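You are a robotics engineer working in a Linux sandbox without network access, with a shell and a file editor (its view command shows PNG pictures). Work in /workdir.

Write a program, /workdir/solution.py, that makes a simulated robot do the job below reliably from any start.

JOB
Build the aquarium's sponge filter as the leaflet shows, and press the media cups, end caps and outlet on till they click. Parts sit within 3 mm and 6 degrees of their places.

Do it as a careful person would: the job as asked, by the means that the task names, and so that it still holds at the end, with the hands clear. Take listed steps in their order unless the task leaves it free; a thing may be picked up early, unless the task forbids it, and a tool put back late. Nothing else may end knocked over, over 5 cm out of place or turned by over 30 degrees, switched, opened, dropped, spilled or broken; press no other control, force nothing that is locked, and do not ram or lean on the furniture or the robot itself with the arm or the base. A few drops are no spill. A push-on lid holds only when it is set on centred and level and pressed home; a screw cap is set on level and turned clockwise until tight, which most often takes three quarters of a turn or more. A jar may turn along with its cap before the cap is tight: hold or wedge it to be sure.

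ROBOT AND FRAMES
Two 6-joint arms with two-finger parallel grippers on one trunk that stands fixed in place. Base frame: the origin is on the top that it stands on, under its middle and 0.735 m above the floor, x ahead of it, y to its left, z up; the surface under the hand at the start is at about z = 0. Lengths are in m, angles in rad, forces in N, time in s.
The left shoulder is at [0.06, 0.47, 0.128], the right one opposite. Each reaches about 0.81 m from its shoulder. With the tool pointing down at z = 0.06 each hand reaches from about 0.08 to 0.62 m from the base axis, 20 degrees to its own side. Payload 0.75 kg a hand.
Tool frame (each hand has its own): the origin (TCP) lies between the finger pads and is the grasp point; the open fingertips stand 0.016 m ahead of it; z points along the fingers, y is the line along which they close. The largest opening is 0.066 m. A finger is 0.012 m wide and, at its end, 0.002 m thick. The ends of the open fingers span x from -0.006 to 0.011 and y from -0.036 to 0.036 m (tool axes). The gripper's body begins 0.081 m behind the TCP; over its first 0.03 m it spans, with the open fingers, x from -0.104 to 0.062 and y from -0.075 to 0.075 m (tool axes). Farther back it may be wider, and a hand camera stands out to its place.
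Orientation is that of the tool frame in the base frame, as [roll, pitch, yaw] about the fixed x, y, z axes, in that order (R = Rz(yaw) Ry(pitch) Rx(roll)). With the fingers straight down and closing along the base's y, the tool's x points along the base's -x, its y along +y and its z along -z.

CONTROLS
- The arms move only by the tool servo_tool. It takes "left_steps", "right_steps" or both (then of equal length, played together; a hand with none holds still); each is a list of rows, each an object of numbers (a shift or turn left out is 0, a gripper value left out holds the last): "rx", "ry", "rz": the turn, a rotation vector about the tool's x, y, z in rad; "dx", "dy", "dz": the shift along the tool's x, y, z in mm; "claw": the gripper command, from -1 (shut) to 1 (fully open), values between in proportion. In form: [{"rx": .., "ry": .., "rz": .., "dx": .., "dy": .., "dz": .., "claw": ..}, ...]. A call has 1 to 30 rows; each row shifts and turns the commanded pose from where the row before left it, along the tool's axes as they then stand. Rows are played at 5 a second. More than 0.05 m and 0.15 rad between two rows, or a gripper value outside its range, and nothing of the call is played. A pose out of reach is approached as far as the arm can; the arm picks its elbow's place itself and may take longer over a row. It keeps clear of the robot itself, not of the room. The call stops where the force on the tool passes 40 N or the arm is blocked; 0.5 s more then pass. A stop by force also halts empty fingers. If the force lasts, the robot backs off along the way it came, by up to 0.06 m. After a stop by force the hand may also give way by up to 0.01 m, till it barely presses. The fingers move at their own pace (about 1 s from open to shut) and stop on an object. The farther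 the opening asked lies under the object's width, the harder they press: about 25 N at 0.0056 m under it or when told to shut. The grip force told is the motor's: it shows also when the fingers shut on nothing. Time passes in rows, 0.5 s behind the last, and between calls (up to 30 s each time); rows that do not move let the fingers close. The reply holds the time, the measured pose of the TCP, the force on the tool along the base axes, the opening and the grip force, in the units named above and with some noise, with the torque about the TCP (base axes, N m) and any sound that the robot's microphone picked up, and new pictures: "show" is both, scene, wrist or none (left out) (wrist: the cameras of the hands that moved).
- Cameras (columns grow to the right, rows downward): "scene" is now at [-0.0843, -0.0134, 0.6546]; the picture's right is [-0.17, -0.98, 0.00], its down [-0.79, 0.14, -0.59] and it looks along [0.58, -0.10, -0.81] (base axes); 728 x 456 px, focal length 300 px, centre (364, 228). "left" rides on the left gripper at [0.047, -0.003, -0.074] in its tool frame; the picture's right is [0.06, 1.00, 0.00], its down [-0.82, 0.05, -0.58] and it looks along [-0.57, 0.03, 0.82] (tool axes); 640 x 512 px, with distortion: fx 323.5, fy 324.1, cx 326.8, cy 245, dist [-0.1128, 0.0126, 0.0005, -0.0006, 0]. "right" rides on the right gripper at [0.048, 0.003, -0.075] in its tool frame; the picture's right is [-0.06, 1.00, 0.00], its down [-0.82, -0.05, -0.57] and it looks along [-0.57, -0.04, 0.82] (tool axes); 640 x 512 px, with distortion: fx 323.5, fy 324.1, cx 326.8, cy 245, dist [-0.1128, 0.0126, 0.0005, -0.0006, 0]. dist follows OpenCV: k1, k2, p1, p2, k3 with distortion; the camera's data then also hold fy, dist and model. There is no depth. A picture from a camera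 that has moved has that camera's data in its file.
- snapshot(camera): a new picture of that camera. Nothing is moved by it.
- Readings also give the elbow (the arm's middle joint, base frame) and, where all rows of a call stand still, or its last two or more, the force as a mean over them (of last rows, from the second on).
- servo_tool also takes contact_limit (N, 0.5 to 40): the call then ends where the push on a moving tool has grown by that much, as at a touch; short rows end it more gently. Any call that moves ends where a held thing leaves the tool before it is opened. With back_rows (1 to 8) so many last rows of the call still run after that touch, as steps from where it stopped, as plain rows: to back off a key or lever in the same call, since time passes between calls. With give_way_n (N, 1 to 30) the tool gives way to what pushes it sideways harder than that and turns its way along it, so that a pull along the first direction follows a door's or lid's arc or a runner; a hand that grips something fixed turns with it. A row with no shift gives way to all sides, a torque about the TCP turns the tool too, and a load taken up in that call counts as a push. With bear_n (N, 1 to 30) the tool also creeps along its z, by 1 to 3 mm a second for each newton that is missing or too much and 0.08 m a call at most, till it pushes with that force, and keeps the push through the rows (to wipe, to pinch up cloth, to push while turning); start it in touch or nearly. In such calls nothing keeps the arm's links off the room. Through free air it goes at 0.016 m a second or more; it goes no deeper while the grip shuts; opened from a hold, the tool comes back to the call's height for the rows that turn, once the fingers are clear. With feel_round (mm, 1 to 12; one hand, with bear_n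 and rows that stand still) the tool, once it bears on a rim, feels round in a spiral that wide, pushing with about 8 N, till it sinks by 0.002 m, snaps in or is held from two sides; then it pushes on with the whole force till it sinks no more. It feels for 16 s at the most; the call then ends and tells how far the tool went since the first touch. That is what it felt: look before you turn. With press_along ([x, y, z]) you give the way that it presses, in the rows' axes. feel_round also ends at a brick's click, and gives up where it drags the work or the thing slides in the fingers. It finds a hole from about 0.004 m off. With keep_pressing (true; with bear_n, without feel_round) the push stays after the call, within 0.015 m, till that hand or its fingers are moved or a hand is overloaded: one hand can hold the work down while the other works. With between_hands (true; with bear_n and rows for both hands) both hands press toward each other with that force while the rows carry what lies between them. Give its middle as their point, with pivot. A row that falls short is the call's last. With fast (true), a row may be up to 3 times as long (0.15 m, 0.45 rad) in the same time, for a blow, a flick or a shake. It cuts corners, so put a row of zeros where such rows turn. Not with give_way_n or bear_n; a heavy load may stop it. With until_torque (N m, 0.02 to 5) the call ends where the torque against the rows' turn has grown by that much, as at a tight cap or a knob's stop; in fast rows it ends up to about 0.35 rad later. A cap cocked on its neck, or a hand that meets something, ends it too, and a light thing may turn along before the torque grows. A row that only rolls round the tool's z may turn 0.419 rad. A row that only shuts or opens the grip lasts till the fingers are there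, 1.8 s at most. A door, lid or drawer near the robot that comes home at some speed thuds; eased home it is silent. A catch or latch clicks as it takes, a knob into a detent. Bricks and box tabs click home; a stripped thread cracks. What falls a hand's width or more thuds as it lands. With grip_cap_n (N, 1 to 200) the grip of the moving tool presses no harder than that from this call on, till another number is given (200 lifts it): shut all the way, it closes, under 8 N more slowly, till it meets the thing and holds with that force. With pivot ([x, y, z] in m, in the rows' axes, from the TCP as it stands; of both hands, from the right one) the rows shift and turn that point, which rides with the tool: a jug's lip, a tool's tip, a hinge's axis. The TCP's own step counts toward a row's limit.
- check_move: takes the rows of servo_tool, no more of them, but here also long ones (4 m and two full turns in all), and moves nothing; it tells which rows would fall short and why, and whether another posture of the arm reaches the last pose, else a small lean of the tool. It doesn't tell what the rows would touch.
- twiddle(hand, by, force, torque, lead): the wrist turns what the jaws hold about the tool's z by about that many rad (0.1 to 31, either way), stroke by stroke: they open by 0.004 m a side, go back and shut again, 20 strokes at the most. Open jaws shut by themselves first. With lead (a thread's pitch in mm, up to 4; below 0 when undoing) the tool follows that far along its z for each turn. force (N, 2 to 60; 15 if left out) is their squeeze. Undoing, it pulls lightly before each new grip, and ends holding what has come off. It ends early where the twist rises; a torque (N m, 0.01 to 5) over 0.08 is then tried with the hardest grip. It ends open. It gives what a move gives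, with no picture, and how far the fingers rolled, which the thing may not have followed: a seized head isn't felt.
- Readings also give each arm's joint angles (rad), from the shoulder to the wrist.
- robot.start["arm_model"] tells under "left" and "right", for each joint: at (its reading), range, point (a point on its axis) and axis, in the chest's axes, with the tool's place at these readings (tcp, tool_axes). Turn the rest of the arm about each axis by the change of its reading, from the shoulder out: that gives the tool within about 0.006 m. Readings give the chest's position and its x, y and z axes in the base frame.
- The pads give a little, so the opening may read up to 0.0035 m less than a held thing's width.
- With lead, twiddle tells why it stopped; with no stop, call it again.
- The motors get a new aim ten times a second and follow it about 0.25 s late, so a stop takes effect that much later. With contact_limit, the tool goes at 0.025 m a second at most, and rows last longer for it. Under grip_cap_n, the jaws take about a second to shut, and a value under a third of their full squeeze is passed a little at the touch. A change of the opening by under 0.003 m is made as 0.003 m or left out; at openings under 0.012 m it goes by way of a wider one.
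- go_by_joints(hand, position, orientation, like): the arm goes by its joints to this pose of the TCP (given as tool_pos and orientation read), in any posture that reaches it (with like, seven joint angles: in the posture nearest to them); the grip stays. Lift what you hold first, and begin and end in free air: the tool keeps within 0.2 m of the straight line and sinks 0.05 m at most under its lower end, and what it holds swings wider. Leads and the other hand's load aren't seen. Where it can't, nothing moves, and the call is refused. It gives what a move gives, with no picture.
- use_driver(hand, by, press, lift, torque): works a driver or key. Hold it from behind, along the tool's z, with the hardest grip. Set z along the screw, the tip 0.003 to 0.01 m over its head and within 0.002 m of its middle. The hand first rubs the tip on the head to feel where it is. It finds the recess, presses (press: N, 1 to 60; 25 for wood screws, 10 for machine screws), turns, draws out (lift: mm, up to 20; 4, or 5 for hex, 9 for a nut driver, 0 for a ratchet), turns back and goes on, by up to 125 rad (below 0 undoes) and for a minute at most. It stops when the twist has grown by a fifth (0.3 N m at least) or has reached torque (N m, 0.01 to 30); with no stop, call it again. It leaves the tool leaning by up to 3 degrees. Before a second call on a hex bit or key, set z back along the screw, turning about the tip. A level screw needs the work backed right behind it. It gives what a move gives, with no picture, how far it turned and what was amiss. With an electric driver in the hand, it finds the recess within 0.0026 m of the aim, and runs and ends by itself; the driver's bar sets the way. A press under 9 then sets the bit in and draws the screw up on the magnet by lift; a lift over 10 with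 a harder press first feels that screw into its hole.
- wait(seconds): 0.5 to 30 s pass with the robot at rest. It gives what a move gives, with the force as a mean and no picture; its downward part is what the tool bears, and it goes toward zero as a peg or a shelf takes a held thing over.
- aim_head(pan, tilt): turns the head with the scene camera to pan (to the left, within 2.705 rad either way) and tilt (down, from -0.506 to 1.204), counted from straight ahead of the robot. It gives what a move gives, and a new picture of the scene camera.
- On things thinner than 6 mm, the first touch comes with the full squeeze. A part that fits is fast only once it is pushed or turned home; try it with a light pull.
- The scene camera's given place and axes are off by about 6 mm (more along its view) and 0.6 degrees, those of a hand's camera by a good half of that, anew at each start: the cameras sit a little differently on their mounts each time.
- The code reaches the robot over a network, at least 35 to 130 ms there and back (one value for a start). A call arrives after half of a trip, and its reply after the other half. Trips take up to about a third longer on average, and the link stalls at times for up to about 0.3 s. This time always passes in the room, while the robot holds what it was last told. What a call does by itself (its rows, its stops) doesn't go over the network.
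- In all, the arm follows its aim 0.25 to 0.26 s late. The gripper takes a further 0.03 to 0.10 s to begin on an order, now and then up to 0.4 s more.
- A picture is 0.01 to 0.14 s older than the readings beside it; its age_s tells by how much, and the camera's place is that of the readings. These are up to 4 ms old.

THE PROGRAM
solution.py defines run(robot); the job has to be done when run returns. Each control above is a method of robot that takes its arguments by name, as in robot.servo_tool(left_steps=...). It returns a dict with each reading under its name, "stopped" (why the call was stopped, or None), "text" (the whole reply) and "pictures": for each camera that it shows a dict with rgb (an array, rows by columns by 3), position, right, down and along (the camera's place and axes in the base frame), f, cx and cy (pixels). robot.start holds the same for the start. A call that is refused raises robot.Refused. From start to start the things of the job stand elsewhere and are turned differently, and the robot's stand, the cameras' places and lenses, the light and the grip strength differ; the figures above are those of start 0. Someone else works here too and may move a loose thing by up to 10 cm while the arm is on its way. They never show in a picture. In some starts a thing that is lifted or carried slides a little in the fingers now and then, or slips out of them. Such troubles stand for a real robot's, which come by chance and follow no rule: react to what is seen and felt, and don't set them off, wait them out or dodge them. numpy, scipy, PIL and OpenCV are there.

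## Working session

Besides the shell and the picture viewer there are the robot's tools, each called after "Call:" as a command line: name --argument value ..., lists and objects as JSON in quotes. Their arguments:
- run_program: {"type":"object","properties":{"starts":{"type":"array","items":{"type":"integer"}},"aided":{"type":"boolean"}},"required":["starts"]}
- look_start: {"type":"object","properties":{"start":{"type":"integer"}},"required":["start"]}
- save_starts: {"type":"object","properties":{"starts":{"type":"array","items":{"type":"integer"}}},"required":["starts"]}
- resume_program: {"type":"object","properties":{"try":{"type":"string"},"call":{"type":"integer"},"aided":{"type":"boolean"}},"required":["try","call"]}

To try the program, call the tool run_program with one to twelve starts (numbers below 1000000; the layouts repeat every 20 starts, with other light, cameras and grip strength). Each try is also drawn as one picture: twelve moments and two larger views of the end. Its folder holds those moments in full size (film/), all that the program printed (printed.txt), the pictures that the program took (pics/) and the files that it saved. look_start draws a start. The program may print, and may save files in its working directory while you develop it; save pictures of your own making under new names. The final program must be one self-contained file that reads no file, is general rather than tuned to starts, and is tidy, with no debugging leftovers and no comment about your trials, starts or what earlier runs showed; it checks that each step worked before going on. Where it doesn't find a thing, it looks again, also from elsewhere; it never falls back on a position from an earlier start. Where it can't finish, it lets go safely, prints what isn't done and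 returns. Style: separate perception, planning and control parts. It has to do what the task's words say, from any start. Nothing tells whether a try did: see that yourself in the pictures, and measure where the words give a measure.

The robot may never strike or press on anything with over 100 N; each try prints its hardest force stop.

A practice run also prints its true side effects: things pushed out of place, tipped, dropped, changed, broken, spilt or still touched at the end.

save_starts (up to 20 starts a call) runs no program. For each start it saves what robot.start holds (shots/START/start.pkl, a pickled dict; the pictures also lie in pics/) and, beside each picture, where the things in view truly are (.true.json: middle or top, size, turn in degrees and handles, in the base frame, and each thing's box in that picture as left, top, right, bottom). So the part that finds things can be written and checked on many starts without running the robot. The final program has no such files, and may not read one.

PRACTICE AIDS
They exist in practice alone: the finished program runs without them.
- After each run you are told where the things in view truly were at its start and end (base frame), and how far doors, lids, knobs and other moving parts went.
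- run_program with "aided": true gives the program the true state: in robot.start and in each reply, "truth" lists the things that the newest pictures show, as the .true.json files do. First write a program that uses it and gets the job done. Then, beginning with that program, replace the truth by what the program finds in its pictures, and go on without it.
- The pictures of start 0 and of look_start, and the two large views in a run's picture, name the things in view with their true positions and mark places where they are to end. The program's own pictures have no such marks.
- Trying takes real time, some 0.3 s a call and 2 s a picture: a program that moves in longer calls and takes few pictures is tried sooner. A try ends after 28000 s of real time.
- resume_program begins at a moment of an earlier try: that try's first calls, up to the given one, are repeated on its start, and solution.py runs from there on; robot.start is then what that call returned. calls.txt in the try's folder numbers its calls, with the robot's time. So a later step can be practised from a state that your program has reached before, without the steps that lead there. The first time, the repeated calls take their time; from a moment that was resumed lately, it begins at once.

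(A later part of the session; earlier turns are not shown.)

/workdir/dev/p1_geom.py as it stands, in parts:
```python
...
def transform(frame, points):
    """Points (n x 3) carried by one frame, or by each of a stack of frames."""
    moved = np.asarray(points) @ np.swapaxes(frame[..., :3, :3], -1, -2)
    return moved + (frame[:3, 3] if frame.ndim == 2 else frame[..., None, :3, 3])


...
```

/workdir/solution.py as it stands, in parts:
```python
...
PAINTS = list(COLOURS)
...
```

```bash
cd /workdir/dev; cat p6_world.py p7_find.py
```

```text
def tool_reading(reply, side):
    rotation = Rotation.from_euler("xyz", reply[side + "_orientation"]).as_matrix()
    return pose(reply[side + "_tool_pos"], rotation)


def camera_doubt(frame, shift, angle):
    """Covariance of a camera's mounting, which is least sure along its view."""
    axes = both(frame[:3, :3])
    return axes @ spread(np.array([1, 1, 2.2]) * shift, angle) @ axes.T


def jaws(width):
    """The two fingers at an opening, as (shape, pose in the tool's frame)."""
    return [(shape, pose(side * width / 2 * Y)) for side, shape in FINGERS.items()]


class Limb:
    """What is believed about one arm, its hand and its camera."""

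    PLAY = spread(0.6, 0.15)

    def __init__(self, belief, start, side):
        self.side, self.width = side, start[side + "_width"]
        self.chain = Chain(start["arm_model"][side], start["chest position"])
        self.linkage = Linkage(belief, self.chain)
        self.tool = Frame(belief, self.linkage, np.eye(4), self.PLAY)
        self.reading = tool_reading(start, side)
        self.mount = inverse(self.reading) @ Picture(side, start["pictures"][side]).reported
        self.camera = Frame(belief, self.tool, self.mount, camera_doubt(self.mount, 2.2, 0.25))
        self.linkage.set(self.chain.solve(self.reading))

    def follow(self, reading):
        """Takes a new reading of the tool's pose."""
        move = twist_between(self.reading, reading)
        way = np.linalg.norm(move[:3]) + 0.15 * np.linalg.norm(move[3:])
        self.reading = reading
        self.linkage.set(self.chain.solve(reading))
        self.tool.fade(np.exp(-way / 0.15), self.PLAY)
        slot = self.linkage.slot
        self.linkage.belief.covariance[slot, slot] += Linkage.PRIOR * way * 0.001

    def pieces(self):
        """The arm as it stands, as (shape, pose)."""
        upper, fore, _ = self.linkage.frames(self.linkage.angles)
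        hand = [(PALM, np.eye(4))] + jaws(self.width)
        return [(UPPER_ARM, upper), (FOREARM, fore)] + [(shape, self.tool.pose @ at) for shape, at in hand]


class World:
    """The robot and the things round it, kept up to date from readings and pictures."""

    GOOD_MATCH = 0.5
    MOST_SURPRISE = 6.0

    def __init__(self, start):
        self.belief, self.bodies = Belief(), []
        self.limbs = {side: Limb(self.belief, start, side) for side in ("left", "right")}
        self.head, self.head_reported = Frame(self.belief, self.belief, np.eye(4), np.eye(6)), np.eye(4)

    def add(self, kind, frame, covariance):
        self.bodies.append(Body(kind, self.belief, self.belief, frame, covariance))
        return self.bodies[-1]

    def of_kind(self, kind):
        return [body for body in self.bodies if body.kind is kind]

    def things(self, but=(), limbs=True):
        """Everything that is known, as (shape, pose)."""
        arms = [piece for limb in self.limbs.values() if limbs and limb not in but for piece in limb.pieces()]
        return [(body.kind, body.pose) for body in self.bodies if body not in but] + arms

    def camera_of(self, picture):
        """The frame of the camera that took a picture, brought up to date."""
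        if picture.camera in self.limbs:
            limb = self.limbs[picture.camera]
            limb.follow(picture.reported @ inverse(limb.mount))
            return limb.camera
        if not np.allclose(picture.reported, self.head_reported, atol=2e-3):
            self.head_reported = picture.reported
            self.head.place(self.belief, picture.reported, camera_doubt(picture.reported, 5, 0.6))
        return self.head

    def scenery(self, camera, but=()):
        """Everything that is known, as (solids, pose in the camera's frame)."""
        view = inverse(camera.pose)
        return [(shape.solids, view @ frame) for shape, frame in self.things(but) + [(TABLE, np.eye(4))]]

    def match(self, picture, camera, frame, solids, others):
        """Looks for solids that ride on a frame; a good match goes into the belief."""
        expected = frame.seen_from(camera)[0]
        match = Match(picture, solids, expected, frame.doubt_from(camera), others)
        match.good = match.quality > self.GOOD_MATCH and match.surprise < self.MOST_SURPRISE
        if match.good:
            rows, measured = match.evidence()
            lean = np.outer(measured[:3, 3], measured[:3, 3])
            unmodelled = spread(0.1, 0.1) + block_diag(0.003 ** 2 * lean, np.zeros((3, 3)))
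            frame.measure(camera, measured, rows, np.eye(len(rows)) + rows @ unmodelled @ rows.T)
        return match

    def calibrate(self, picture):
        """Finds how a hand's camera sits on its mount, from the open fingers in its picture."""
        camera, limb = self.camera_of(picture), self.limbs[picture.camera]
        blades, roots = ([solid.moved(at) for shape, at in jaws(limb.width) for solid in shape.solids[part]]
                         for part in (slice(0, 1), slice(1, None)))
        return self.match(picture, camera, limb.tool, blades, [(roots, limb.tool.seen_from(camera)[0])])

    def observe(self, picture, bodies):
        """Matches each of the bodies that is in view, the plainest first."""
        camera, matches = self.camera_of(picture), {}
        for body in sorted(bodies, key=lambda body: -self.plainness(picture, camera, body)):
            if self.plainness(picture, camera, body) > 0:
                matches[body] = self.match(picture, camera, body, body.kind.solids, self.scenery(camera, [body]))
        return matches

    @staticmethod
    def plainness(picture, camera, body):
        """How large a body shows, against how far off it may be in the picture."""
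        points = transform(body.seen_from(camera)[0], body.kind.points[::3])
        pixels = picture.project(points)
        pixels = pixels[picture.inside(pixels) & (points[:, 2] > 0.02)]
        if len(pixels) < 4:
            return 0.0
        doubt = np.sqrt(np.trace(body.doubt_from(camera)[:3, :3])) / np.linalg.norm(points, axis=1).mean()
        return np.sqrt(np.ptp(pixels, axis=0).prod()) / (2 + doubt * picture.focal[0])


# ======================================================================
# Perception, part 4: finding things whose place is not known.
# ======================================================================

Sighting = namedtuple("Sighting", "kind frame gain share quality")


class Finder:
    """Looks in one picture for things that would explain it better than the known ones do."""

    LEAST_SHARE = 0.3
    LEAST_QUALITY = 0.55

    def __init__(self, picture, view, scenery, level):
        """`view` is the camera's pose; `level` gives the height of the ground at points."""
        self.picture, self.view, self.scenery, self.level = picture, view, list(scenery), level
        self.stride = 1 if picture.camera == "scene" else 2
        columns, rows = np.meshgrid(*(np.arange(0, n, self.stride) for n in picture.size))
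        self.grid = rows.shape
        self.rays = picture.rays(np.stack([columns, rows], -1).reshape(-1, 2).astype(float))
        _, self.depth, paint = cast(self.scenery, self.rays)
        shades = picture.shades[rows, columns].reshape(-1, 3)
        on_board = paint == PAINTS.index("board")
        ground = on_board if on_board.sum() > 2000 else on_board | (paint == PAINTS.index("wood"))
        if ground.any():
            shades = shades - np.median(shades[ground] - SHADES[paint[ground]], 0)
        self.misfits = np.array([self._misfit(shades, look) for look in SHADES])
        self.misfits[:2] = 0.5
        self.misfit = self.misfits[paint, np.arange(len(paint))]
        self.telling = paint > 1

    @staticmethod
    def _misfit(shades, look):
        """From 0 to 1: how unlike a paint each pixel is."""
        tolerance = np.r_[0.5, [0.06 + 0.2 * np.hypot(*look[1:])] * 2].astype(np.float32)
        return 1 - np.exp(-0.25 * (((shades - look) / tolerance) ** 2).sum(1))

    def _cover(self, kind, frame):
        """The pixels that a thing would take, with their depth and paint; and how many it spans."""
        which, depth, paint = cast([(kind.solids, inverse(self.view) @ frame)], self.rays)
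        shown = np.flatnonzero((depth < self.depth + 2 * MM) & (which == 0))
        return shown, depth[shown], paint[shown], (which == 0).sum()

    def _gain(self, kind, frame):
        """By how many pixels a thing improves the explanation, and that as a share of its size."""
        shown, _, paint, spanned = self._cover(kind, frame)
        telling = self.telling[shown] & (paint > 1)
        gain = (self.misfit[shown] - self.misfits[paint, shown])[telling].sum()
        return gain, gain / max(telling.sum(), 0.4 * spanned, 1)

    def _rough_gains(self, kind, frames):
        """About the same for many poses, from points on the surface."""
        points, normals, paints = kind.samples
        seen = inverse(self.view) @ frames
        points, normals = transform(seen, points), normals @ np.swapaxes(seen[:, :3, :3], 1, 2)
        distance = np.linalg.norm(points, axis=2)
        area = np.clip(-(points * normals).sum(2), 0, None) / distance ** 3
        pixels = self.picture.project(points)
        column, row = np.moveaxis(np.rint(pixels / self.stride).astype(int), -1, 0)
        at = np.ravel_multi_index((row, column), self.grid, mode="clip")
        counts = self.picture.inside(pixels, 0) & self.telling[at] & (distance < self.depth[at] + 4 * MM)
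        return (area * counts * (self.misfit[at] - self.misfits[paints, at])).sum(1)

    def _guesses(self, kind, rest, region):
        """Promising poses of one kind in one way of resting."""
        middle = transform(rest, kind.centre)[2]
        gains = (self.misfit - self.misfits[kind.paint]) * self.telling
        rays = self.rays[gains > 0.45] @ self.view[:3, :3].T
        rays, eye = rays[rays[:, 2] < -0.2], self.view[:3, 3]
        spots = eye + rays * (BOARD_TOP + middle - eye[2]) / rays[:, 2:]
        spots = eye + rays * (self.level(kind, spots) + middle - eye[2])[:, None] / rays[:, 2:]
        pitch = max(7 * MM, kind.reach / 8)
        cells, sizes = np.unique(np.rint(spots[region(spots), :2] / pitch), axis=0, return_counts=True)
        spots = cells[np.argsort(-sizes)[:400]] * pitch
        yaws = np.arange(0, 360, 20) * DEG if kind.keyed or rest[2, 2] ** 2 < 0.9 else [0.0]
        trials = np.array([(*spot, yaw) for spot in spots for yaw in yaws]).reshape(-1, 3)
        if not len(trials):
            return []

        def frames(trials):
            lifts = np.c_[trials[:, :2], self.level(kind, trials)]
            return shifted(about(Z, trials[:, 2]) @ rest, lifts)

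        def gains_of(trials):
            return np.concatenate([self._rough_gains(kind, frames(trials[first:first + 1000]))
                                   for first in range(0, len(trials), 1000)])

        random, gains, guesses = np.random.default_rng(0), gains_of(trials), []
        while gains.max() > 0 and len(guesses) < 2 * kind.count + 3:
            best = trials[gains.argmax()]
            turned = np.cos(trials[:, 2] - best[2]) < 0.5
            gains[(np.linalg.norm(trials[:, :2] - best[:2], axis=1) < kind.reach) & ~turned] = 0
            for scale in (0.6, 0.3, 0.15):
                near = best + np.vstack([np.zeros(3), random.normal(size=(50, 3))]) * scale * (pitch, pitch, 0.35)
                best = near[gains_of(near).argmax()]
            guesses.append(frames(best[None])[0])
        return guesses

    def _sighting(self, kind, frame):
        """A guess, sharpened on the picture's edges and judged."""
        if self._gain(kind, frame)[1] < 0.6 * self.LEAST_SHARE:
            return None
        back = inverse(self.view)
        doubt = both(back[:3, :3]) @ resting_doubt(kind, frame, 1.0) @ both(back[:3, :3]).T
        match = Match(self.picture, kind.solids, back @ frame, doubt, self.scenery)
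        frame = self.view @ match.frame
        return Sighting(kind, frame, *self._gain(kind, frame), match.quality)

    def find(self, wanted, region):
        """Up to so many things of each kind, the most telling first."""
        wanted = dict(wanted)
        sightings = [self._sighting(kind, frame) for kind in wanted if wanted[kind] > 0
                     for rest in kind.rests for frame in self._guesses(kind, rest, region)]
        while True:
            sightings = [s for s in sightings if s and wanted[s.kind] > 0
                         and s.share > self.LEAST_SHARE and s.quality > self.LEAST_QUALITY]
            if not sightings:
                return
            best = max(sightings, key=lambda s: s.gain * (1 + s.quality))
            yield best
            wanted[best.kind] -= 1
            shown, self.depth[shown], paint, _ = self._cover(best.kind, best.frame)
            self.misfit[shown] = np.minimum(self.misfit[shown], self.misfits[paint, shown])
            self.telling[shown] = False
            sightings = [Sighting(s.kind, s.frame, *self._gain(s.kind, s.frame), s.quality) for s in sightings]


def resting_doubt(kind, frame, scale):
    """Covariance of a guess at a thing's pose.  Upright things stand flat on the ground."""
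    reach = scale * max(3.0, kind.reach / MM / 30)
    if frame[2, 2] > 0.99:
        return spread(np.array([reach, reach, 0.2]), np.array([0.15, 0.15, scale * min(6, 200 * MM / kind.reach)]))
    carry = lever(-frame[:3, :3] @ kind.centre)
    return carry @ spread(np.array([reach, reach, 2.0]), np.array([5, 5, 7 * scale])) @ carry.T
```

```bash
cd /workdir/dev; cat p8_plan.py p9_control.py harness.py exp1.py exp2.py off.py find1.py find2.py ov.py
```

```text
# ======================================================================
# Planning: how to hold a part, with which arm, and the way there.
# ======================================================================

class Stuck(Exception):
    """The work cannot go on in the way that was tried."""


JAW_PLAY = 6.5 * MM
STAND_OFF = 55 * MM
PITCHES = np.array([0, 10, 20, 30, 40, 50, 60, 70, -15, -30, -45, -55]) * DEG

Hold = namedtuple("Hold", "tools width cost")
Carry = namedtuple("Carry", "cost limb body hold tool goal")


def opening_for(width):
    return min(width + 2 * JAW_PLAY, WIDEST)


def holds_of(kind):
    """The ways to hold a part.  Each lists tool poses, in the part's frame, that are all alike."""
    holds = []
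    for grip in kind.grips:
        for pitch in PITCHES:
            tools = pose(grip.point) @ about(Z, grip.spins) @ about(Y, np.pi - pitch) @ pose(-PAD)
            cost = grip.cost + ((pitch - 25 * DEG) / (25 * DEG)) ** 2
            holds += [Hold(alike, grip.width, cost) for alike in (tools[:, None] if kind.keyed else [tools])]
    return holds


def backed_off(tool, distance):
    """The tool drawn up and back from where it holds a part."""
    return shifted(tool, distance * unit(Z - tool[..., :3, 2]))


def clearance(limb, angles, width, obstacles, load=()):
    """For each obstacle and posture, the gap as a share of what is wanted.

    More room is wanted round the hand's body and the arm than round the fingertips.
    """
    upper, fore, tool = limb.linkage.frames(angles)
    hand = np.vstack([transform(at, shape.points) for shape, at in [(PALM, np.eye(4))] + jaws(width)])
    clouds = [(transform(tool, hand), np.clip(6 * MM - 0.12 * hand[:, 2], 0, 22 * MM)),
              (transform(fore, FOREARM.points), 22 * MM), (transform(upper, UPPER_ARM.points), 22 * MM)]
    clouds += [(transform(tool @ at, shape.points), 4 * MM) for shape, at in load]
    shares = np.full((len(obstacles), len(angles)), 9.0)
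    for points, wanted in clouds:
        low, high = points.min(1) - FAR, points.max(1) + FAR
        for index, (shape, frame) in enumerate(obstacles):
            corners = transform(frame, shape.points)
            near = ((low < corners.max(0)) & (high > corners.min(0))).all(1)
            if near.any():
                local = transform(inverse(frame), points[near])
                gaps = np.min([solid.gap(local) for solid in shape.solids], 0)
                share = np.where(gaps < FAR, gaps / wanted, 9).min(1)
                shares[index, near] = np.minimum(shares[index, near], share)
    return shares


def strain(limb, stages, width, obstacles):
    """The cost of each of several tool poses, all of whose stages have to be possible."""
    angles = limb.linkage.solve(np.array(stages))
    room = limb.chain.room(angles).min(0)
    cost = np.where(room > 0, np.clip(1 - room / (20 * DEG), 0, 1) ** 2 + 0.3 * angles[0, :, 3] ** 2, np.inf)
    for stage in angles:
        open_ = np.isfinite(cost)
        if open_.any():
            shares = clearance(limb, stage[open_], width, obstacles)
            cost[open_] += np.where(shares > 0.45, np.clip(1.6 - shares, 0, None) ** 2, np.inf).sum(0)
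    return cost


def site_costs(limb, kind, holds, frame, obstacles, rise=0.0):
    """For each hold, the least cost of having the part at `frame`, and the tool's pose for it."""
    results = {}
    for width in {hold.width for hold in holds}:
        group = [index for index, hold in enumerate(holds) if hold.width == width]
        tools = frame @ np.array([holds[index].tools for index in group])
        flat = tools.reshape(-1, 4, 4)
        stages = [flat, backed_off(flat, STAND_OFF / 2), backed_off(flat, STAND_OFF), shifted(flat, (rise + 0.02) * Z)]
        costs = strain(limb, stages, opening_for(width), obstacles).reshape(len(group), -1)
        results.update({index: (row.min(), poses[row.argmin()]) for index, row, poses in zip(group, costs, tools)})
    return [results[index] for index in range(len(holds))]


def route(limb, goal, obstacles, load=()):
    """Postures that lead to the goal posture, rising as far as needed to clear everything."""
    linkage, chain = limb.linkage, limb.chain
    ends = np.array([linkage.angles, goal])
    tools, best = linkage.frames(ends)[2], (0.0, None)
    for height in np.r_[0, np.arange(0.12, 0.42, 0.04)]:
        rises = np.clip(height - tools[:, 2, 3], 0, None)
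        vias = np.clip(linkage.solve(shifted(tools, rises[:, None] * Z)), chain.LOW, chain.HIGH)
        corners = np.array([ends[0], *vias[rises > 0], ends[1]])
        path, way = resample(chain, corners, 12 * MM)
        shares = clearance(limb, path, limb.width, obstacles, load).min(0)
        needed = np.minimum(np.minimum(0.9 * shares[0] + way / 0.03, 0.9 * shares[-1] + (way[-1] - way) / 0.03), 4)
        merit = (shares - needed).min()
        if merit >= 0:
            return corners
        if shares.min() > best[0]:
            best = shares.min(), corners
    if best[0] < 0.4:
        raise Stuck("no free way for the %s arm" % limb.side)
    return best[1]


def resample(chain, corners, step, ease=False):
    """Postures along straight joint moves between corners, about a step of the hand apart."""
    fine = np.vstack([np.linspace(a, b, 30) for a, b in zip(corners, corners[1:])])
    probes = transform(chain.tool(fine), 0.25 * np.array([0 * X, -Z, 0.7 * X, 0.7 * Y]))
    way = np.r_[0, np.cumsum(np.linalg.norm(np.diff(probes, axis=0), axis=2).max(1))]
    marks = np.linspace(0, 1, int(way[-1] / step * (1.3 if ease else 1)) + 2)
    marks = way[-1] * (marks - ease * 0.1 * np.sin(2 * np.pi * marks))
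    return np.array([np.interp(marks, way, column) for column in fine.T]).T, marks


# ======================================================================
# Control: moving a soft arm exactly.
# ======================================================================

class Arm:
    """Drives one arm.  Its joints trail their aims by friction and weight; both are made up for."""

    FRICTION = np.array([0.2, 0.72, 0.55, 0.22, 0.3, 0.25]) * DEG
    DROOP = np.array([0, -1.55, -0.55, 0, -0.1, 0]) * DEG
    MOST_ROWS = 30

    def __init__(self, robot, limb):
        self.robot, self.limb, self.chain = robot, limb, limb.chain
        self.lag, self.reply = np.zeros(6), robot.start

    def _aim(self, posture, lag):
        return self.chain.tool(posture + lag + self.DROOP * self.chain.weight(posture))

    def send(self, rows, **options):
        """Plays rows, and takes in the readings."""
        side = self.limb.side
        self.reply = self.robot.servo_tool(**{side + "_steps": rows}, **options)
        self.limb.follow(tool_reading(self.reply, side))
        self.limb.width = self.reply[side + "_width"]
        return self.reply

    def play(self, postures, lags, free=True, width=None, **options):
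        """Aims at each of the postures (as read) in turn, each with its lead on the joints."""
        aims = self._aim(np.vstack([self.limb.linkage.read, postures]), np.vstack([self.lag, lags]))
        rows = []
        for before, after in zip(aims, aims[1:]):
            step = twist_between(np.eye(4), inverse(before) @ after)
            count = int(max(np.linalg.norm(step[:3]) / 0.045, np.linalg.norm(step[3:]) / 0.14)) + 1
            values = step / count / np.r_[[MM] * 3, [1] * 3]
            rows += [dict(zip(("dx", "dy", "dz", "rx", "ry", "rz"), map(float, values))) for _ in range(count)]
        if width is not None:
            rows[0]["claw"] = claw_for(width)
        for first in range(0, len(rows), self.MOST_ROWS):
            if self.send(rows[first:first + self.MOST_ROWS], **options)["stopped"]:
                break
        self.lag = lags[-1] + postures[-1] - self.limb.linkage.read
        if free:
            self.lag = np.clip(self.lag, -self.FRICTION, self.FRICTION)
        return self.reply

    def follow(self, corners, step, rest=0, **options):
        """Goes through true postures at a step of the hand per row."""
        path = self.limb.linkage.as_read(resample(self.chain, corners, step, ease=True)[0])
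        index = np.arange(len(path))
        trend = path[np.minimum(index + 2, len(path) - 1)] - path[np.maximum(index - 2, 0)]
        lags = self.FRICTION * np.tanh(trend / (0.12 * DEG))
        index = np.r_[index, [index[-1]] * rest].astype(int)
        return self.play(path[index], lags[index], **options)

    def glide(self, tool, step=10 * MM, **options):
        """Goes to a true pose of the tool along a straight line."""
        start = self.limb.tool.pose
        twist = twist_between(start, tool)
        shares = np.linspace(0, 1, int(np.linalg.norm(twist[:3]) / (10 * MM)) + 2)
        line = np.array([nudged(start, share * twist) for share in shares])
        return self.follow(self.limb.linkage.solve(line @ inverse(self.limb.tool.local)), step, **options)

    def settle(self, tool, point, within, tries=5):
        """Corrects the tool's pose till a point that rides on it is close enough, sideways above all."""
        for _ in range(tries):
            miss = transform(tool, point) - transform(self.limb.tool.pose, point)
            if np.hypot(*miss[:2]) < within and abs(miss[2]) < 2.5 * within:
                return
            self.glide(tool, 5 * MM, rest=1)

    def set_jaws(self, width, **options):
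        return self.send([{"claw": claw_for(width)}], **options)


def claw_for(width):
    return float(np.clip(2 * width / WIDEST - 1, -1, 1))


# ---------------- development harness (not part of the final program) ----------------
import pickle, time, json, os, sys, traceback
np.set_printoptions(precision=2, suppress=True, linewidth=200)
LOG = []; STATE = dict(n=0, t=0, truth=None)
def say(*a):
    with open('say.txt', 'a') as f: print('[%d]' % STATE['n'], *a, file=f)
def mmdeg(t): return np.r_[t[:3] / MM, t[3:] / DEG]
class Proxy:
    def __init__(s, robot, start=None): s._r = robot; s.start = start or robot.start; s.Refused = robot.Refused
    def __getattr__(s, name):
        f = getattr(s._r, name)
        def call(*a, **k):
            o = f(*a, **k); STATE['n'] += 1
            if 'truth' in o and o['truth']: STATE['truth'] = o['truth']
            LOG.append((name, k, {**o, 'pictures': {c: {x: v for x, v in p.items() if x != 'rgb'} for c, p in (o.get('pictures') or {}).items()}}))
            extra = [l for l in o['text'].split('\n') if not l.startswith(('time_s', 'left', 'right', 'chest', 'head'))] if name != 'snapshot' else []
            if o.get('stopped') or extra: say('   <<', name, o.get('stopped'), extra)
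            return o
        return call
def overlay(world, picture, name):
    cam = world.camera_of(picture); sc = 1.5
    im = cv2.resize((255 * (picture.rgb / 255) ** 0.7).astype(np.uint8)[..., ::-1], None, fx=sc, fy=sc, interpolation=cv2.INTER_CUBIC)
    for b in world.bodies:
        if world.plainness(picture, cam, b) > 0:
            for p in Outline(picture, b.kind.solids, b.seen_from(cam)[0], world.scenery(cam, [b]), spacing=5).pixels:
                cv2.circle(im, tuple(np.round(((p + .5) * sc - .5) * 16).astype(int)), 12, (0, 0, 255), -1, cv2.LINE_AA, 4)
    if picture.camera != 'scene': im = cv2.rotate(im, cv2.ROTATE_180)
    cv2.putText(im, name, (5, 22), 0, 0.7, (0, 255, 255), 2)
    cv2.imwrite('ov_%s.jpg' % name, im, [cv2.IMWRITE_JPEG_QUALITY, 85])
_observe = World.observe
def observe(self, picture, bodies):
    m = _observe(self, picture, bodies)
    say('  see', picture.camera, ' '.join('%s%s:%.2f/%d/%.1f' % ('' if x.good else '!', b.kind.name.split()[-1][:4], x.quality, x.count, x.surprise) for b, x in m.items() if x.count))
    if not os.environ.get('NOOV'): overlay(self, picture, '%03d%s' % (STATE['n'], picture.camera[0]))
    return m
World.observe = observe
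TRUE_KINDS = {'strainer': STRAINER, 'filter sponge': SPONGE, 'lift tube': TUBE, 'media cup': CUP, 'end cap': CAP, 'outlet': OUTLET, 'weighted filter foot': FOOT, 'work board': BOARD}
def true_line(kinds=None):
    return '; '.join('%s %s t%s' % (t['name'].split()[-1], np.round(np.array(t['centre']) * 1000).astype(int).tolist(), t['tilt']) for t in STATE['truth'] or [] if kinds is None or TRUE_KINDS.get(t['name']) in kinds)
class _P(pickle.Pickler):
    def persistent_id(s, o):
        if isinstance(o, Proxy): return 'robot'
        if isinstance(o, (Shape, type)) and not getattr(o, 'own', False):
            for k, v in globals().items():
                if v is o: return k
def checkpoint(obj, name):
    with open('ck_%s_%d.pkl' % (name, STATE['n']), 'wb') as f: _P(f).dump((obj, STATE['n']))
def restore(path, robot):
    class U(pickle.Unpickler):
        def persistent_load(s, k): return robot if k == 'robot' else globals()[k]
    obj, STATE['n'] = U(open(path, 'rb')).load()
    return obj
def from_truth(world, truth):
    for t in truth:
        k = TRUE_KINDS.get(t['name']); c = t['centre']
        if k and t['tilt'] == 0:
            world.add(k, pose([c[0], c[1], BOARD_TOP]), spread(np.array([.5, .5, .1]), np.array([.1, .1, 1 if k.keyed else .1])))
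            if k is BOARD:
                for s in (-1, 1): world.add(BLOCK, pose([0.397, c[1] + s * 0.168, BOARD_TOP]), spread(np.array([1, 1, .1]), np.array([.1, .1, 1])))
def view_pose(target, heading, pitch, distance, limb):
    tool = about(Z, heading) @ about(Y, np.pi - pitch); ray = tool[:3, :3] @ np.array([-np.sin(20 * DEG), 0, np.cos(20 * DEG)])
    return pose(np.array(target) - distance * ray - tool[:3, :3] @ limb.mount[:3, 3], tool[:3, :3])
class Job:
    def __init__(s, robot):
        s.robot = robot; s.world = w = World(robot.start); s.arms = {k: Arm(robot, l) for k, l in w.limbs.items()}
        from_truth(w, robot.start['truth']); s.foot = w.of_kind(FOOT)[0]; s.used = []
        for side in w.limbs:
            p = Picture(side, robot.start['pictures'][side]); m = w.calibrate(p); say('cal', m.quality, m.surprise); w.observe(p, w.bodies)
        for side in w.limbs: s.park(s.arms[side]); s.look(side)
        s.look('scene')
    def look(s, cam, bodies=None):
        o = s.robot.snapshot(camera=cam)
        return s.world.observe(Picture(cam, o['pictures'][cam]), bodies or s.world.bodies)
    def travel(s, arm, tool, load=None, **kw):
        l = arm.limb; c = route(l, l.linkage.solve(tool), s.world.things([l, load]), [(load.kind, load.local)] if load else [])
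        arm.follow(c, 30 * MM, rest=1, **kw); say('travel', len(c), 'err', mmdeg(twist_between(l.tool.pose, tool)))
    def park(s, arm):
        g = np.sign(arm.chain.shoulder[1]); s.travel(arm, pose([0.24, g * 0.36, 0.24]) @ about(Z, -g * 40 * DEG) @ about(Y, np.pi - 10 * DEG))
    def choose(s, step):
        w = s.world; holds = holds_of(step.kind); seat = s.foot.pose @ step.seat; best = None
        for l in w.limbs.values():
            put = site_costs(l, step.kind, holds, seat, w.things(limbs=False) + [(step.kind, seat)], step.depth)
            for b in w.of_kind(step.kind):
                if b in s.used: continue
                take = site_costs(l, step.kind, holds, b.pose, w.things(limbs=False))
                for h, p, t in zip(holds, put, take):
                    c = Carry(h.cost + p[0] + t[0], l, b, h, inverse(b.pose) @ t[1], inverse(seat) @ p[1])
                    if best is None or c.cost < best.cost: best = c
        say('plan', step.kind.name, best.limb.side, best.cost, 'pitch', np.degrees(np.pi - tilt_of(best.tool)), 'z', best.tool[2, 3], np.degrees(best.limb.linkage.solve(seat @ best.goal)))
        return best
    def pick(s, c, **kw):
        arm = s.arms[c.limb.side]; l = c.limb; b = c.body
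        for a in s.arms.values():
            if a is not arm and abs(a.limb.tool.pose[1, 3]) < 0.33: s.park(a)
        s.travel(arm, backed_off(b.pose @ c.tool, STAND_OFF), width=opening_for(c.hold.width)); s.look(l.side)
        arm.settle(backed_off(b.pose @ c.tool, STAND_OFF), PAD, 1.5 * MM)
        arm.glide(b.pose @ c.tool, rest=1); say('at grasp', mmdeg(twist_between(l.tool.pose, b.pose @ c.tool))); s.look(l.side)
        arm.settle(b.pose @ c.tool, PAD, 0.8 * MM); say('settled', mmdeg(twist_between(l.tool.pose, b.pose @ c.tool)))
        o = arm.set_jaws(0, **kw); say('grip', o[l.side + '_width'], o[l.side + '_grip_force'])
        b.attach(l.tool); pad = transform(inverse(b.local), PAD); b.loosen(spread(1, 2), pad); before = b.local
        arm.glide(shifted(l.tool.pose, 40 * MM * Z), rest=1); s.look(l.side); say('in hand', mmdeg(twist_between(before, b.local)), 'pad', transform(inverse(b.local), PAD) / MM, 'tilt', tilt_of(b.pose) / DEG, true_line([b.kind]))
        return arm
    def tool_for(s, c, step, height):
        b = c.body; seat = s.foot.pose @ step.seat; want = seat @ c.goal; part = want @ b.local
        part = pose(seat[:3, 3] + height * seat[:3, 2], turn_between(part[:3, 2], seat[:3, 2]) @ part[:3, :3])
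        return part @ inverse(b.local)
    def rel(s, c, step):
        T = inverse(s.foot.pose @ step.seat) @ c.body.pose; return np.r_[T[:3, 3] / MM, T[:2, 2] / DEG]
    def hover(s, c, step):
        arm = s.arms[c.limb.side]; b = c.body
        s.travel(arm, s.tool_for(c, step, step.depth + 22 * MM), b); b.loosen(spread(0.5, 1), transform(inverse(b.local), PAD)); s.look(c.limb.side)
        for h in (12, 4):
            arm.settle(s.tool_for(c, step, step.depth + h * MM), b.local[:3, 3], 0.6 * MM); say('hover', s.rel(c, step))
        s.look(c.limb.side); say('seen', s.rel(c, step), 'sd', mmdeg(np.sqrt(np.diag(b.doubt_from(s.foot)))), true_line([b.kind, FOOT]))
        arm.settle(s.tool_for(c, step, step.depth + 4 * MM), b.local[:3, 3], 0.5 * MM); say('hover', s.rel(c, step))
    def report(s, tag, c, step):
        o = s.arms[c.limb.side].reply; h = c.limb.side
        say(tag, s.rel(c, step), 'F', o[h + '_ft_force'], 'lag', s.arms[h].lag / DEG, 'w', o[h + '_width'])
    def release(s, c, step):
        arm = s.arms[c.limb.side]; b = c.body; l = c.limb
        b.loosen(spread(2, 2)); s.look(l.side); say('pressed', s.rel(c, step), true_line([b.kind, FOOT]))
        arm.set_jaws(opening_for(c.hold.width)); b.attach(s.foot); b.loosen(spread(2, 2)); s.foot.loosen(spread(np.array([1, 1, 0]), np.array([0, 0, 1])))
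        arm.glide(backed_off(l.tool.pose, STAND_OFF), rest=1); s.look(l.side); say('released', s.rel(c, step), true_line([b.kind, FOOT])); s.used.append(b)
def main(robot):
    j = Job(robot)
    for i, step in enumerate(STEPS[:3]):
        checkpoint(j, 'step%d' % i)
        c = j.choose(step); arm = j.pick(c); j.hover(c, step); checkpoint((j, tuple(c)[:3] + (tuple(c.hold),) + tuple(c)[4:]), 'hover%d' % i)
        for h in np.arange(step.depth / MM + 1, -14 if step.clicks else -5, -3):
            arm.glide(j.tool_for(c, step, max(h * MM, j.rel(c, step)[2] * MM - 14 * MM)), 2 * MM); j.report('down %d' % h, c, step)
        j.release(c, step)
def run(robot):
    try: main(Proxy(robot))
    except Exception: say(traceback.format_exc()); print(traceback.format_exc()[-600:])
    finally: pickle.dump(LOG, open('log.pkl', 'wb'))
def main(robot):
    j = Job(robot); w = j.world; DATA = []
    for side, y, heading, pitch in (('left', 0.032, -50, 25), ('right', -0.032, 80, 45)):
        arm = j.arms[side]; l = arm.limb
        tip = np.array([2.6, 0, 16.6]) * MM
        at = lambda h: pose(transform(j.foot.pose, [0, y, 0.0242 + h])) @ about(Z, heading * DEG) @ about(Y, np.pi - pitch * DEG) @ pose(-tip)
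        j.travel(arm, at(0.04), width=0.004); j.look(side); arm.glide(at(0.008)); arm.settle(at(0.005), tip, 1 * MM)
        q0 = l.linkage.as_read(l.linkage.solve(at(0.002) @ inverse(l.tool.local))); K = np.array([43, 265, 227, 10, 37, 10.])
        J = lever(l.tool.pose[:3, :3] @ tip) @ l.chain.jacobian(l.linkage.angles)
        for F in (0, 3, 6, 10, 15, 20, 25, 30, 20, 10, 0):
            lag = J.T @ np.array([0, 0, -F, 0, 0, 0]) / K + arm.FRICTION * np.sign(np.linalg.solve(J, [0, 0, -1, 0, 0, 0])) * [0, 1, 1, 0, 1, 0]
            o = arm.play(np.array([q0] * 4), np.array([(lag + arm.lag) / 2, lag, lag, lag]), free=False)
            tau = l.chain.jacobian(l.linkage.read).T @ np.r_[o[side + '_ft_force'], o[side + '_wrist_torque']]
            say(F, 'tip', (transform(l.tool.pose, tip) - transform(at(0), tip)) / MM, 'F', o[side + '_ft_force'], o.get(side + '_mean force'), 'lag', arm.lag / DEG, 'tau', tau, 'want', J.T @ np.array([0, 0, F, 0, 0, 0]))
            if F in (6, 30): before = l.tool.pose; j.look(side); say('   deflect', mmdeg(twist_between(before, l.tool.pose)), true_line([FOOT]))
        arm.glide(at(0.04)); j.look(side); j.park(arm)
import os; os.environ['OPENBLAS_NUM_THREADS']='1'
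import glob
for f in sorted(glob.glob('/workdir/dev/p[0-9a-z]_*.py'))+['/workdir/dev/harness.py','/workdir/dev/exp1.py']: exec(compile(open(f).read(),f,'exec'))
os.makedirs('/tmp/w',exist_ok=True); os.chdir('/tmp/w'); os.environ['NOOV']='1'
def start_of(i):
    s=pickle.load(open(f'/workdir/shots/{i}/start.pkl','rb')); s['truth']=json.load(open(f'/workdir/shots/{i}/pics/000_scene.true.json'))['things']; return s
exec(open('/workdir/dev/off.py').read())
for i in map(int,sys.argv[1:]):
    s=start_of(i); w=World(s); p=Picture('scene',s['pictures']['scene']); cam=w.camera_of(p); t=time.time(); out=[]
    level=lambda k,pts: np.full(len(pts),0 if k is BOARD else BOARD_TOP)
    for f in Finder(p,cam.pose,w.scenery(cam),level).find({BOARD:1},lambda q:(q[:,0]>0.1)&(q[:,0]<0.7)&(abs(q[:,1])<0.4)):
        b=w.add(BOARD,f.frame,resting_doubt(BOARD,f.frame,1)); out.append(f)
    t1=time.time()
    inv=inverse(b.pose)
    for f in Finder(p,cam.pose,w.scenery(cam),level).find({k:k.count for k in PARTS+(FOOT,BLOCK)},lambda q:(abs(transform(inv,q)[:,:2])<(0.165,0.45)).all(1)):
        w.add(f.kind,f.frame,resting_doubt(f.kind,f.frame,1)); out.append(f)
    print(i,'%.1f %.1f'%(t1-t,time.time()-t1),len(out),end=': ')
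    for f in out:
        c=transform(f.frame,f.kind.centre); T=[(np.linalg.norm(c[:2]-t['centre'][:2]),t['tilt']) for t in s['truth'] if TRUE_KINDS.get(t['name']) is f.kind]
        d,tl=min(T) if T else (0,0); bad=d>0.025 or abs(tl-tilt_of(f.frame)/DEG)>15
        print('%s%s %.2f/%.2f%s'%('!!' if bad else '',f.kind.name.split()[-1][:4],f.share,f.quality,' d%d t%d'%(d*1000,tilt_of(f.frame)/DEG) if bad else ''),end=', ')
    print(); overlay(w,p,'%03d'%i)
exec(open('/workdir/dev/off.py').read())
for i in range(20):
    s=start_of(i); w=World(s); p=Picture('scene',s['pictures']['scene']); cam=w.camera_of(p)
    level=lambda k,pts: np.full(len(pts),0 if k is BOARD else BOARD_TOP)
    F=Finder(p,cam.pose,w.scenery(cam),level); G=F._guesses(BOARD,BOARD.rests[0],lambda q:(q[:,0]>0.1)&(q[:,0]<0.7)&(abs(q[:,1])<0.4))
    T=[t['centre'] for t in s['truth'] if t['name']=='work board'][0]; print(i,end=' ')
    for g in G[:3]:
        x=F._sighting(BOARD,g); print((g[:2,3]-T[:2])*1000,'%.1f'%((np.degrees(np.arctan2(g[1,0],g[0,0]))+90)%180-90),x and ('%.2f %.2f'%(x.share,x.quality),((x.frame[:2,3]-T[:2])*1000).round()),end=' | ')
    print()
#!/usr/bin/env python3
# ov.py run cols scale names...   montage of overlay pictures
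import sys,cv2,glob,numpy as np
run=sorted(glob.glob('/workdir/runs/'+sys.argv[1]+'*'))[-1]; cols=int(sys.argv[2]); sc=float(sys.argv[3]); ims=[]
for n in sys.argv[4:]:
    for f in sorted(glob.glob(f'{run}/ov_{n.zfill(3) if n.isdigit() else n}*.jpg')): ims.append(cv2.resize(cv2.imread(f),None,fx=sc,fy=sc,interpolation=cv2.INTER_AREA))
H=max(i.shape[0] for i in ims);W=max(i.shape[1] for i in ims)
ims=[cv2.copyMakeBorder(i,0,H-i.shape[0],0,W-i.shape[1],0) for i in ims]
while len(ims)%cols: ims.append(np.zeros_like(ims[0]))
cv2.imwrite('/tmp/a.png',np.vstack([np.hstack(ims[i:i+cols]) for i in range(0,len(ims),cols)]))
```

View /workdir/start0/pics/000_scene.png

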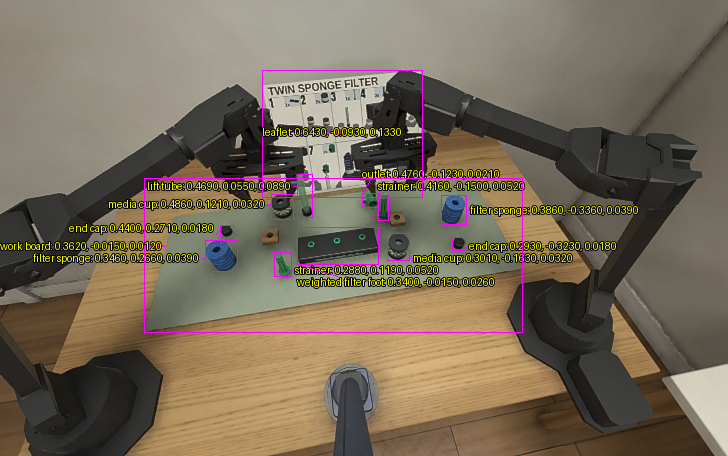

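```bash
cd /workdir/dev; python3 - <<'E'
import cv2,numpy as np
ims=[cv2.imread(f'/workdir/shots/{i}/pics/000_scene.png')[120:380,90:590] for i in range(20)]
ims=[cv2.resize(i,None,fx=.7,fy=.7,interpolation=cv2.INTER_AREA) for i in ims]
cv2.imwrite('/tmp/a.png',np.vstack([np.hstack(ims[i:i+4]) for i in range(0,20,4)]))
E
```

```text
(no output)
```

View /tmp/a.png

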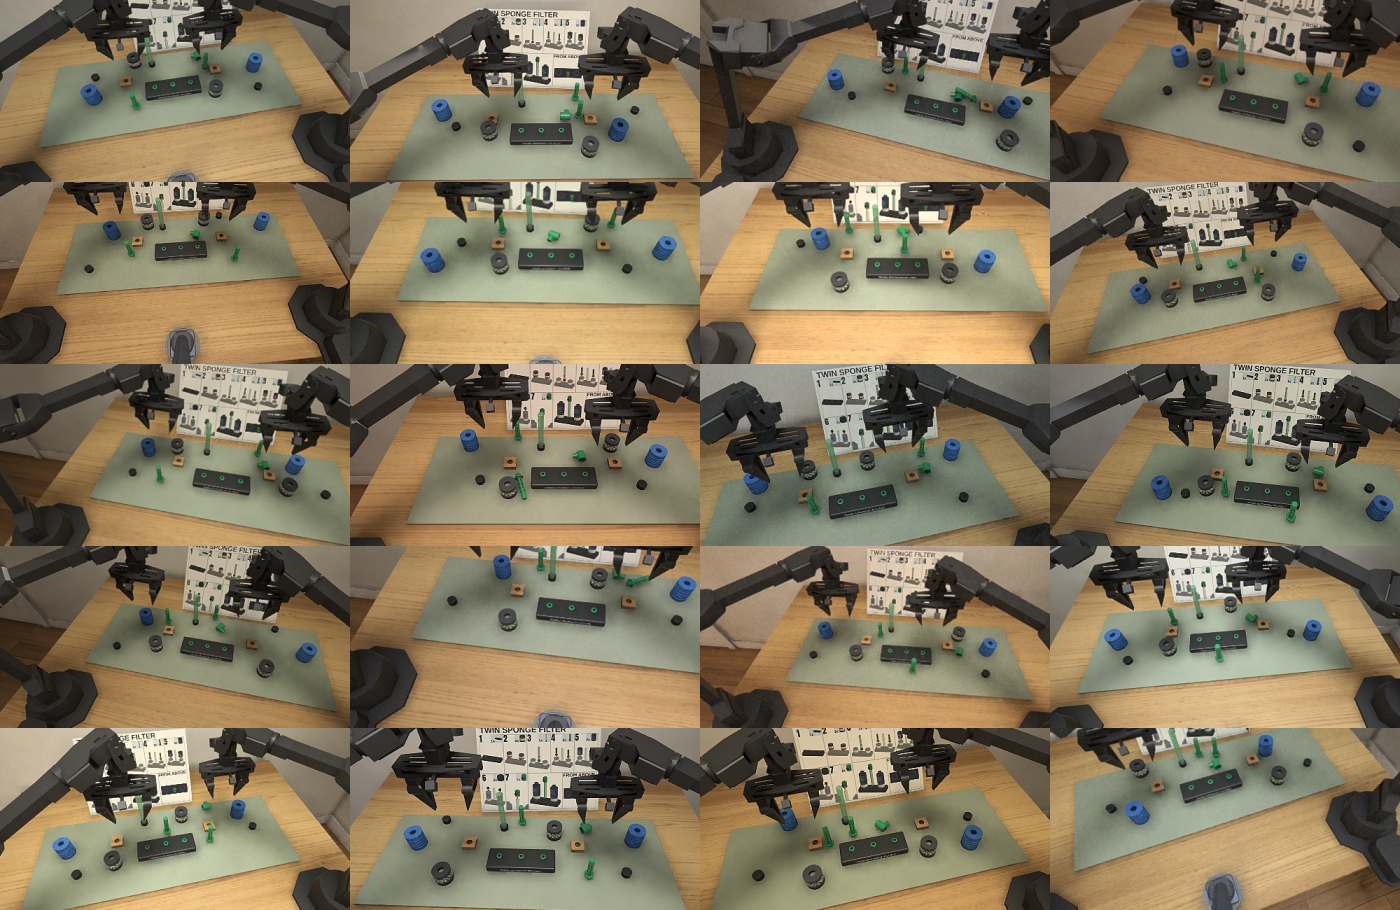

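```bash
cd /workdir/dev; python3 - <<'E'
import re
s=open('p7_find.py').read()
old=s[s.index('        on_board = paint =='):s.index('        self.misfits = np.array')]
new='''        ground = paint == PAINTS.index("board")
        if ground.sum() < 2000:
            spots = transform(view, self.rays * np.minimum(self.depth, 9)[:, None])
            ground |= (paint == PAINTS.index("wood")) & (np.abs(spots[:, :2] - WORK_PLACE) < (0.1, 0.25)).all(1)
        if ground.any():
            shades = shades - np.median(shades[ground], 0)
'''
s=s.replace(old,new)
s=s.replace('Sighting = namedtuple','WORK_PLACE = np.array([0.35, 0])\n\nSighting = namedtuple')
open('p7_find.py','w').write(s)
E
python3 find2.py
```

```text
0 [-0.69 45.49] -0.4 ('0.67 0.81', array([ -3., -12.])) | [ -8.45 -72.01] 1.0 ('0.67 0.81', array([ -3., -13.])) | [271.73 -77.  ] -81.5 ('0.47 0.13', array([274., -71.])) | 
1 [-3.26 -5.28] -0.8 ('0.67 0.91', array([ 1., 16.])) | [ 3.42 67.81] 0.3 ('0.67 0.91', array([ 1., 16.])) | [270.03 135.33] -86.1 ('0.56 0.34', array([279., 138.])) | 
2 [-11.49 -24.64] -1.1 ('0.66 0.96', array([-3., -5.])) | [  1.76 -22.19] 0.3 ('0.66 0.96', array([-3., -5.])) | [ -2.56 355.68] 1.8 ('0.42 0.71', array([ -3., 345.])) | 
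3 [10.33 19.01] 1.1 ('0.68 0.81', array([9., 3.])) | [ 8.42 14.06] 1.1 ('0.68 0.81', array([9., 3.])) | [280.72 -97.37] -87.0 ('0.48 0.36', array([ 287., -101.])) | 
4 [ 9.94 24.35] -0.6 ('0.68 0.77', array([11., 18.])) | [10.17 23.7 ] -0.7 ('0.68 0.78', array([11., 19.])) | [272.24 -67.7 ] -84.6 ('0.44 0.25', array([286., -59.])) | 
5 [ 1.94 30.74] -0.3 ('0.68 0.91', array([-0., -7.])) | [ -8.89 -32.63] -0.5 ('0.68 0.90', array([-0., -7.])) | [278.36  59.34] -79.6 ('0.44 0.07', array([278.,  51.])) | 
6 [13.61 46.05] 1.1 ('0.69 0.65', array([17., 10.])) | [11.84  5.11] -0.1 ('0.69 0.66', array([17., -5.])) | [302.74  32.77] -87.3 ('0.51 0.27', array([289.,  17.])) | 
7 [-10.68  15.  ] 0.0 ('0.67 0.98', array([-8., -3.])) | [-14.85   2.28] 1.2 ('0.67 0.97', array([-8., -3.])) | [274.85  72.17] -78.1 ('0.42 0.09', array([270.,  61.])) | 
8 [  3.62 -11.81] -0.9 ('0.69 0.94', array([5., 4.])) | [4.05 4.75] -2.0 ('0.69 0.94', array([5., 4.])) | [274.83  13.67] -86.3 ('0.49 0.39', array([283.,  -8.])) | 
9 [17.97 -9.41] 0.9 ('0.70 0.72', array([21., -7.])) | [19.99 -2.33] -0.3 ('0.70 0.71', array([21.,  7.])) | [299.79 -45.99] 89.8 ('0.49 0.41', array([298.,  -8.])) | 
10 [ 4.09 16.47] -0.0 ('0.69 0.82', array([ 5., -6.])) | [  1.7  -16.26] 1.3 ('0.69 0.84', array([ 5., -6.])) | [276.88 -70.55] -80.0 ('0.47 0.16', array([291., -58.])) | 
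11 [  0.09 -15.8 ] 0.6 ('0.68 0.90', array([0., 4.])) | [ 1.38 -3.76] 0.6 ('0.68 0.89', array([1., 4.])) | [265.37  39.36] -86.5 ('0.46 0.44', array([279.,  18.])) | 
12 [-10.68  23.55] 0.0 ('0.69 0.97', array([-9.,  6.])) | [-16.97  -6.88] -1.5 ('0.69 0.97', array([-9.,  6.])) | [  21.53 -333.12] 6.2 ('0.34 0.61', array([  -9., -327.])) | 
13 [ 7.93 37.5 ] 0.1 ('0.68 0.92', array([ 7., -4.])) | [  0.57 -33.87] -1.8 ('0.68 0.92', array([ 7., -4.])) | [273.8  -93.29] -85.9 ('0.48 0.38', array([286., -82.])) | 
14 [ 7.68 48.46] 0.2 ('0.64 0.90', array([ 7., -4.])) | [ -1.29 -11.3 ] -1.0 ('0.64 0.89', array([ 7., -4.])) | [280.85   8.54] -85.7 ('0.43 0.30', array([284.,  41.])) | 
15 [ 7.93 46.05] 0.1 ('0.70 0.84', array([9., 3.])) | [  2.14 -11.37] -0.7 ('0.70 0.85', array([9., 3.])) | [282.61   4.3 ] -87.4 ('0.49 0.36', array([286.,  12.])) | 
16 [14.97 47.8 ] -0.1 ('0.69 0.95', array([14., -1.])) | [  6.35 -63.81] -1.1 ('0.63 0.68', array([ 14., -41.])) | [288.6  -84.07] -83.7 ('0.45 0.28', array([290., -87.])) | 
17 [ -0.71 -20.02] -1.2 ('0.70 0.95', array([ 8., -9.])) | [ 6.76 53.63] 0.6 ('0.70 0.93', array([ 8., -9.])) | [ 282.92 -155.53] -89.6 ('0.54 0.37', array([ 287., -143.])) | 
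18 [-10.68   6.45] 0.0 ('0.69 0.90', array([-8.,  4.])) | [-5.32 14.37] 0.5 ('0.69 0.88', array([-8.,  4.])) | [270.34  94.84] -76.2 ('0.38 0.07', array([269.,  79.])) | 
19 [ 5.85 46.21] 0.1 ('0.65 0.94', array([ 2., -6.])) | [ -3.79 -35.18] 0.4 ('0.65 0.94', array([ 2., -7.])) | [274.83   5.12] -86.3 ('0.43 0.34', array([280., -16.])) | 
```

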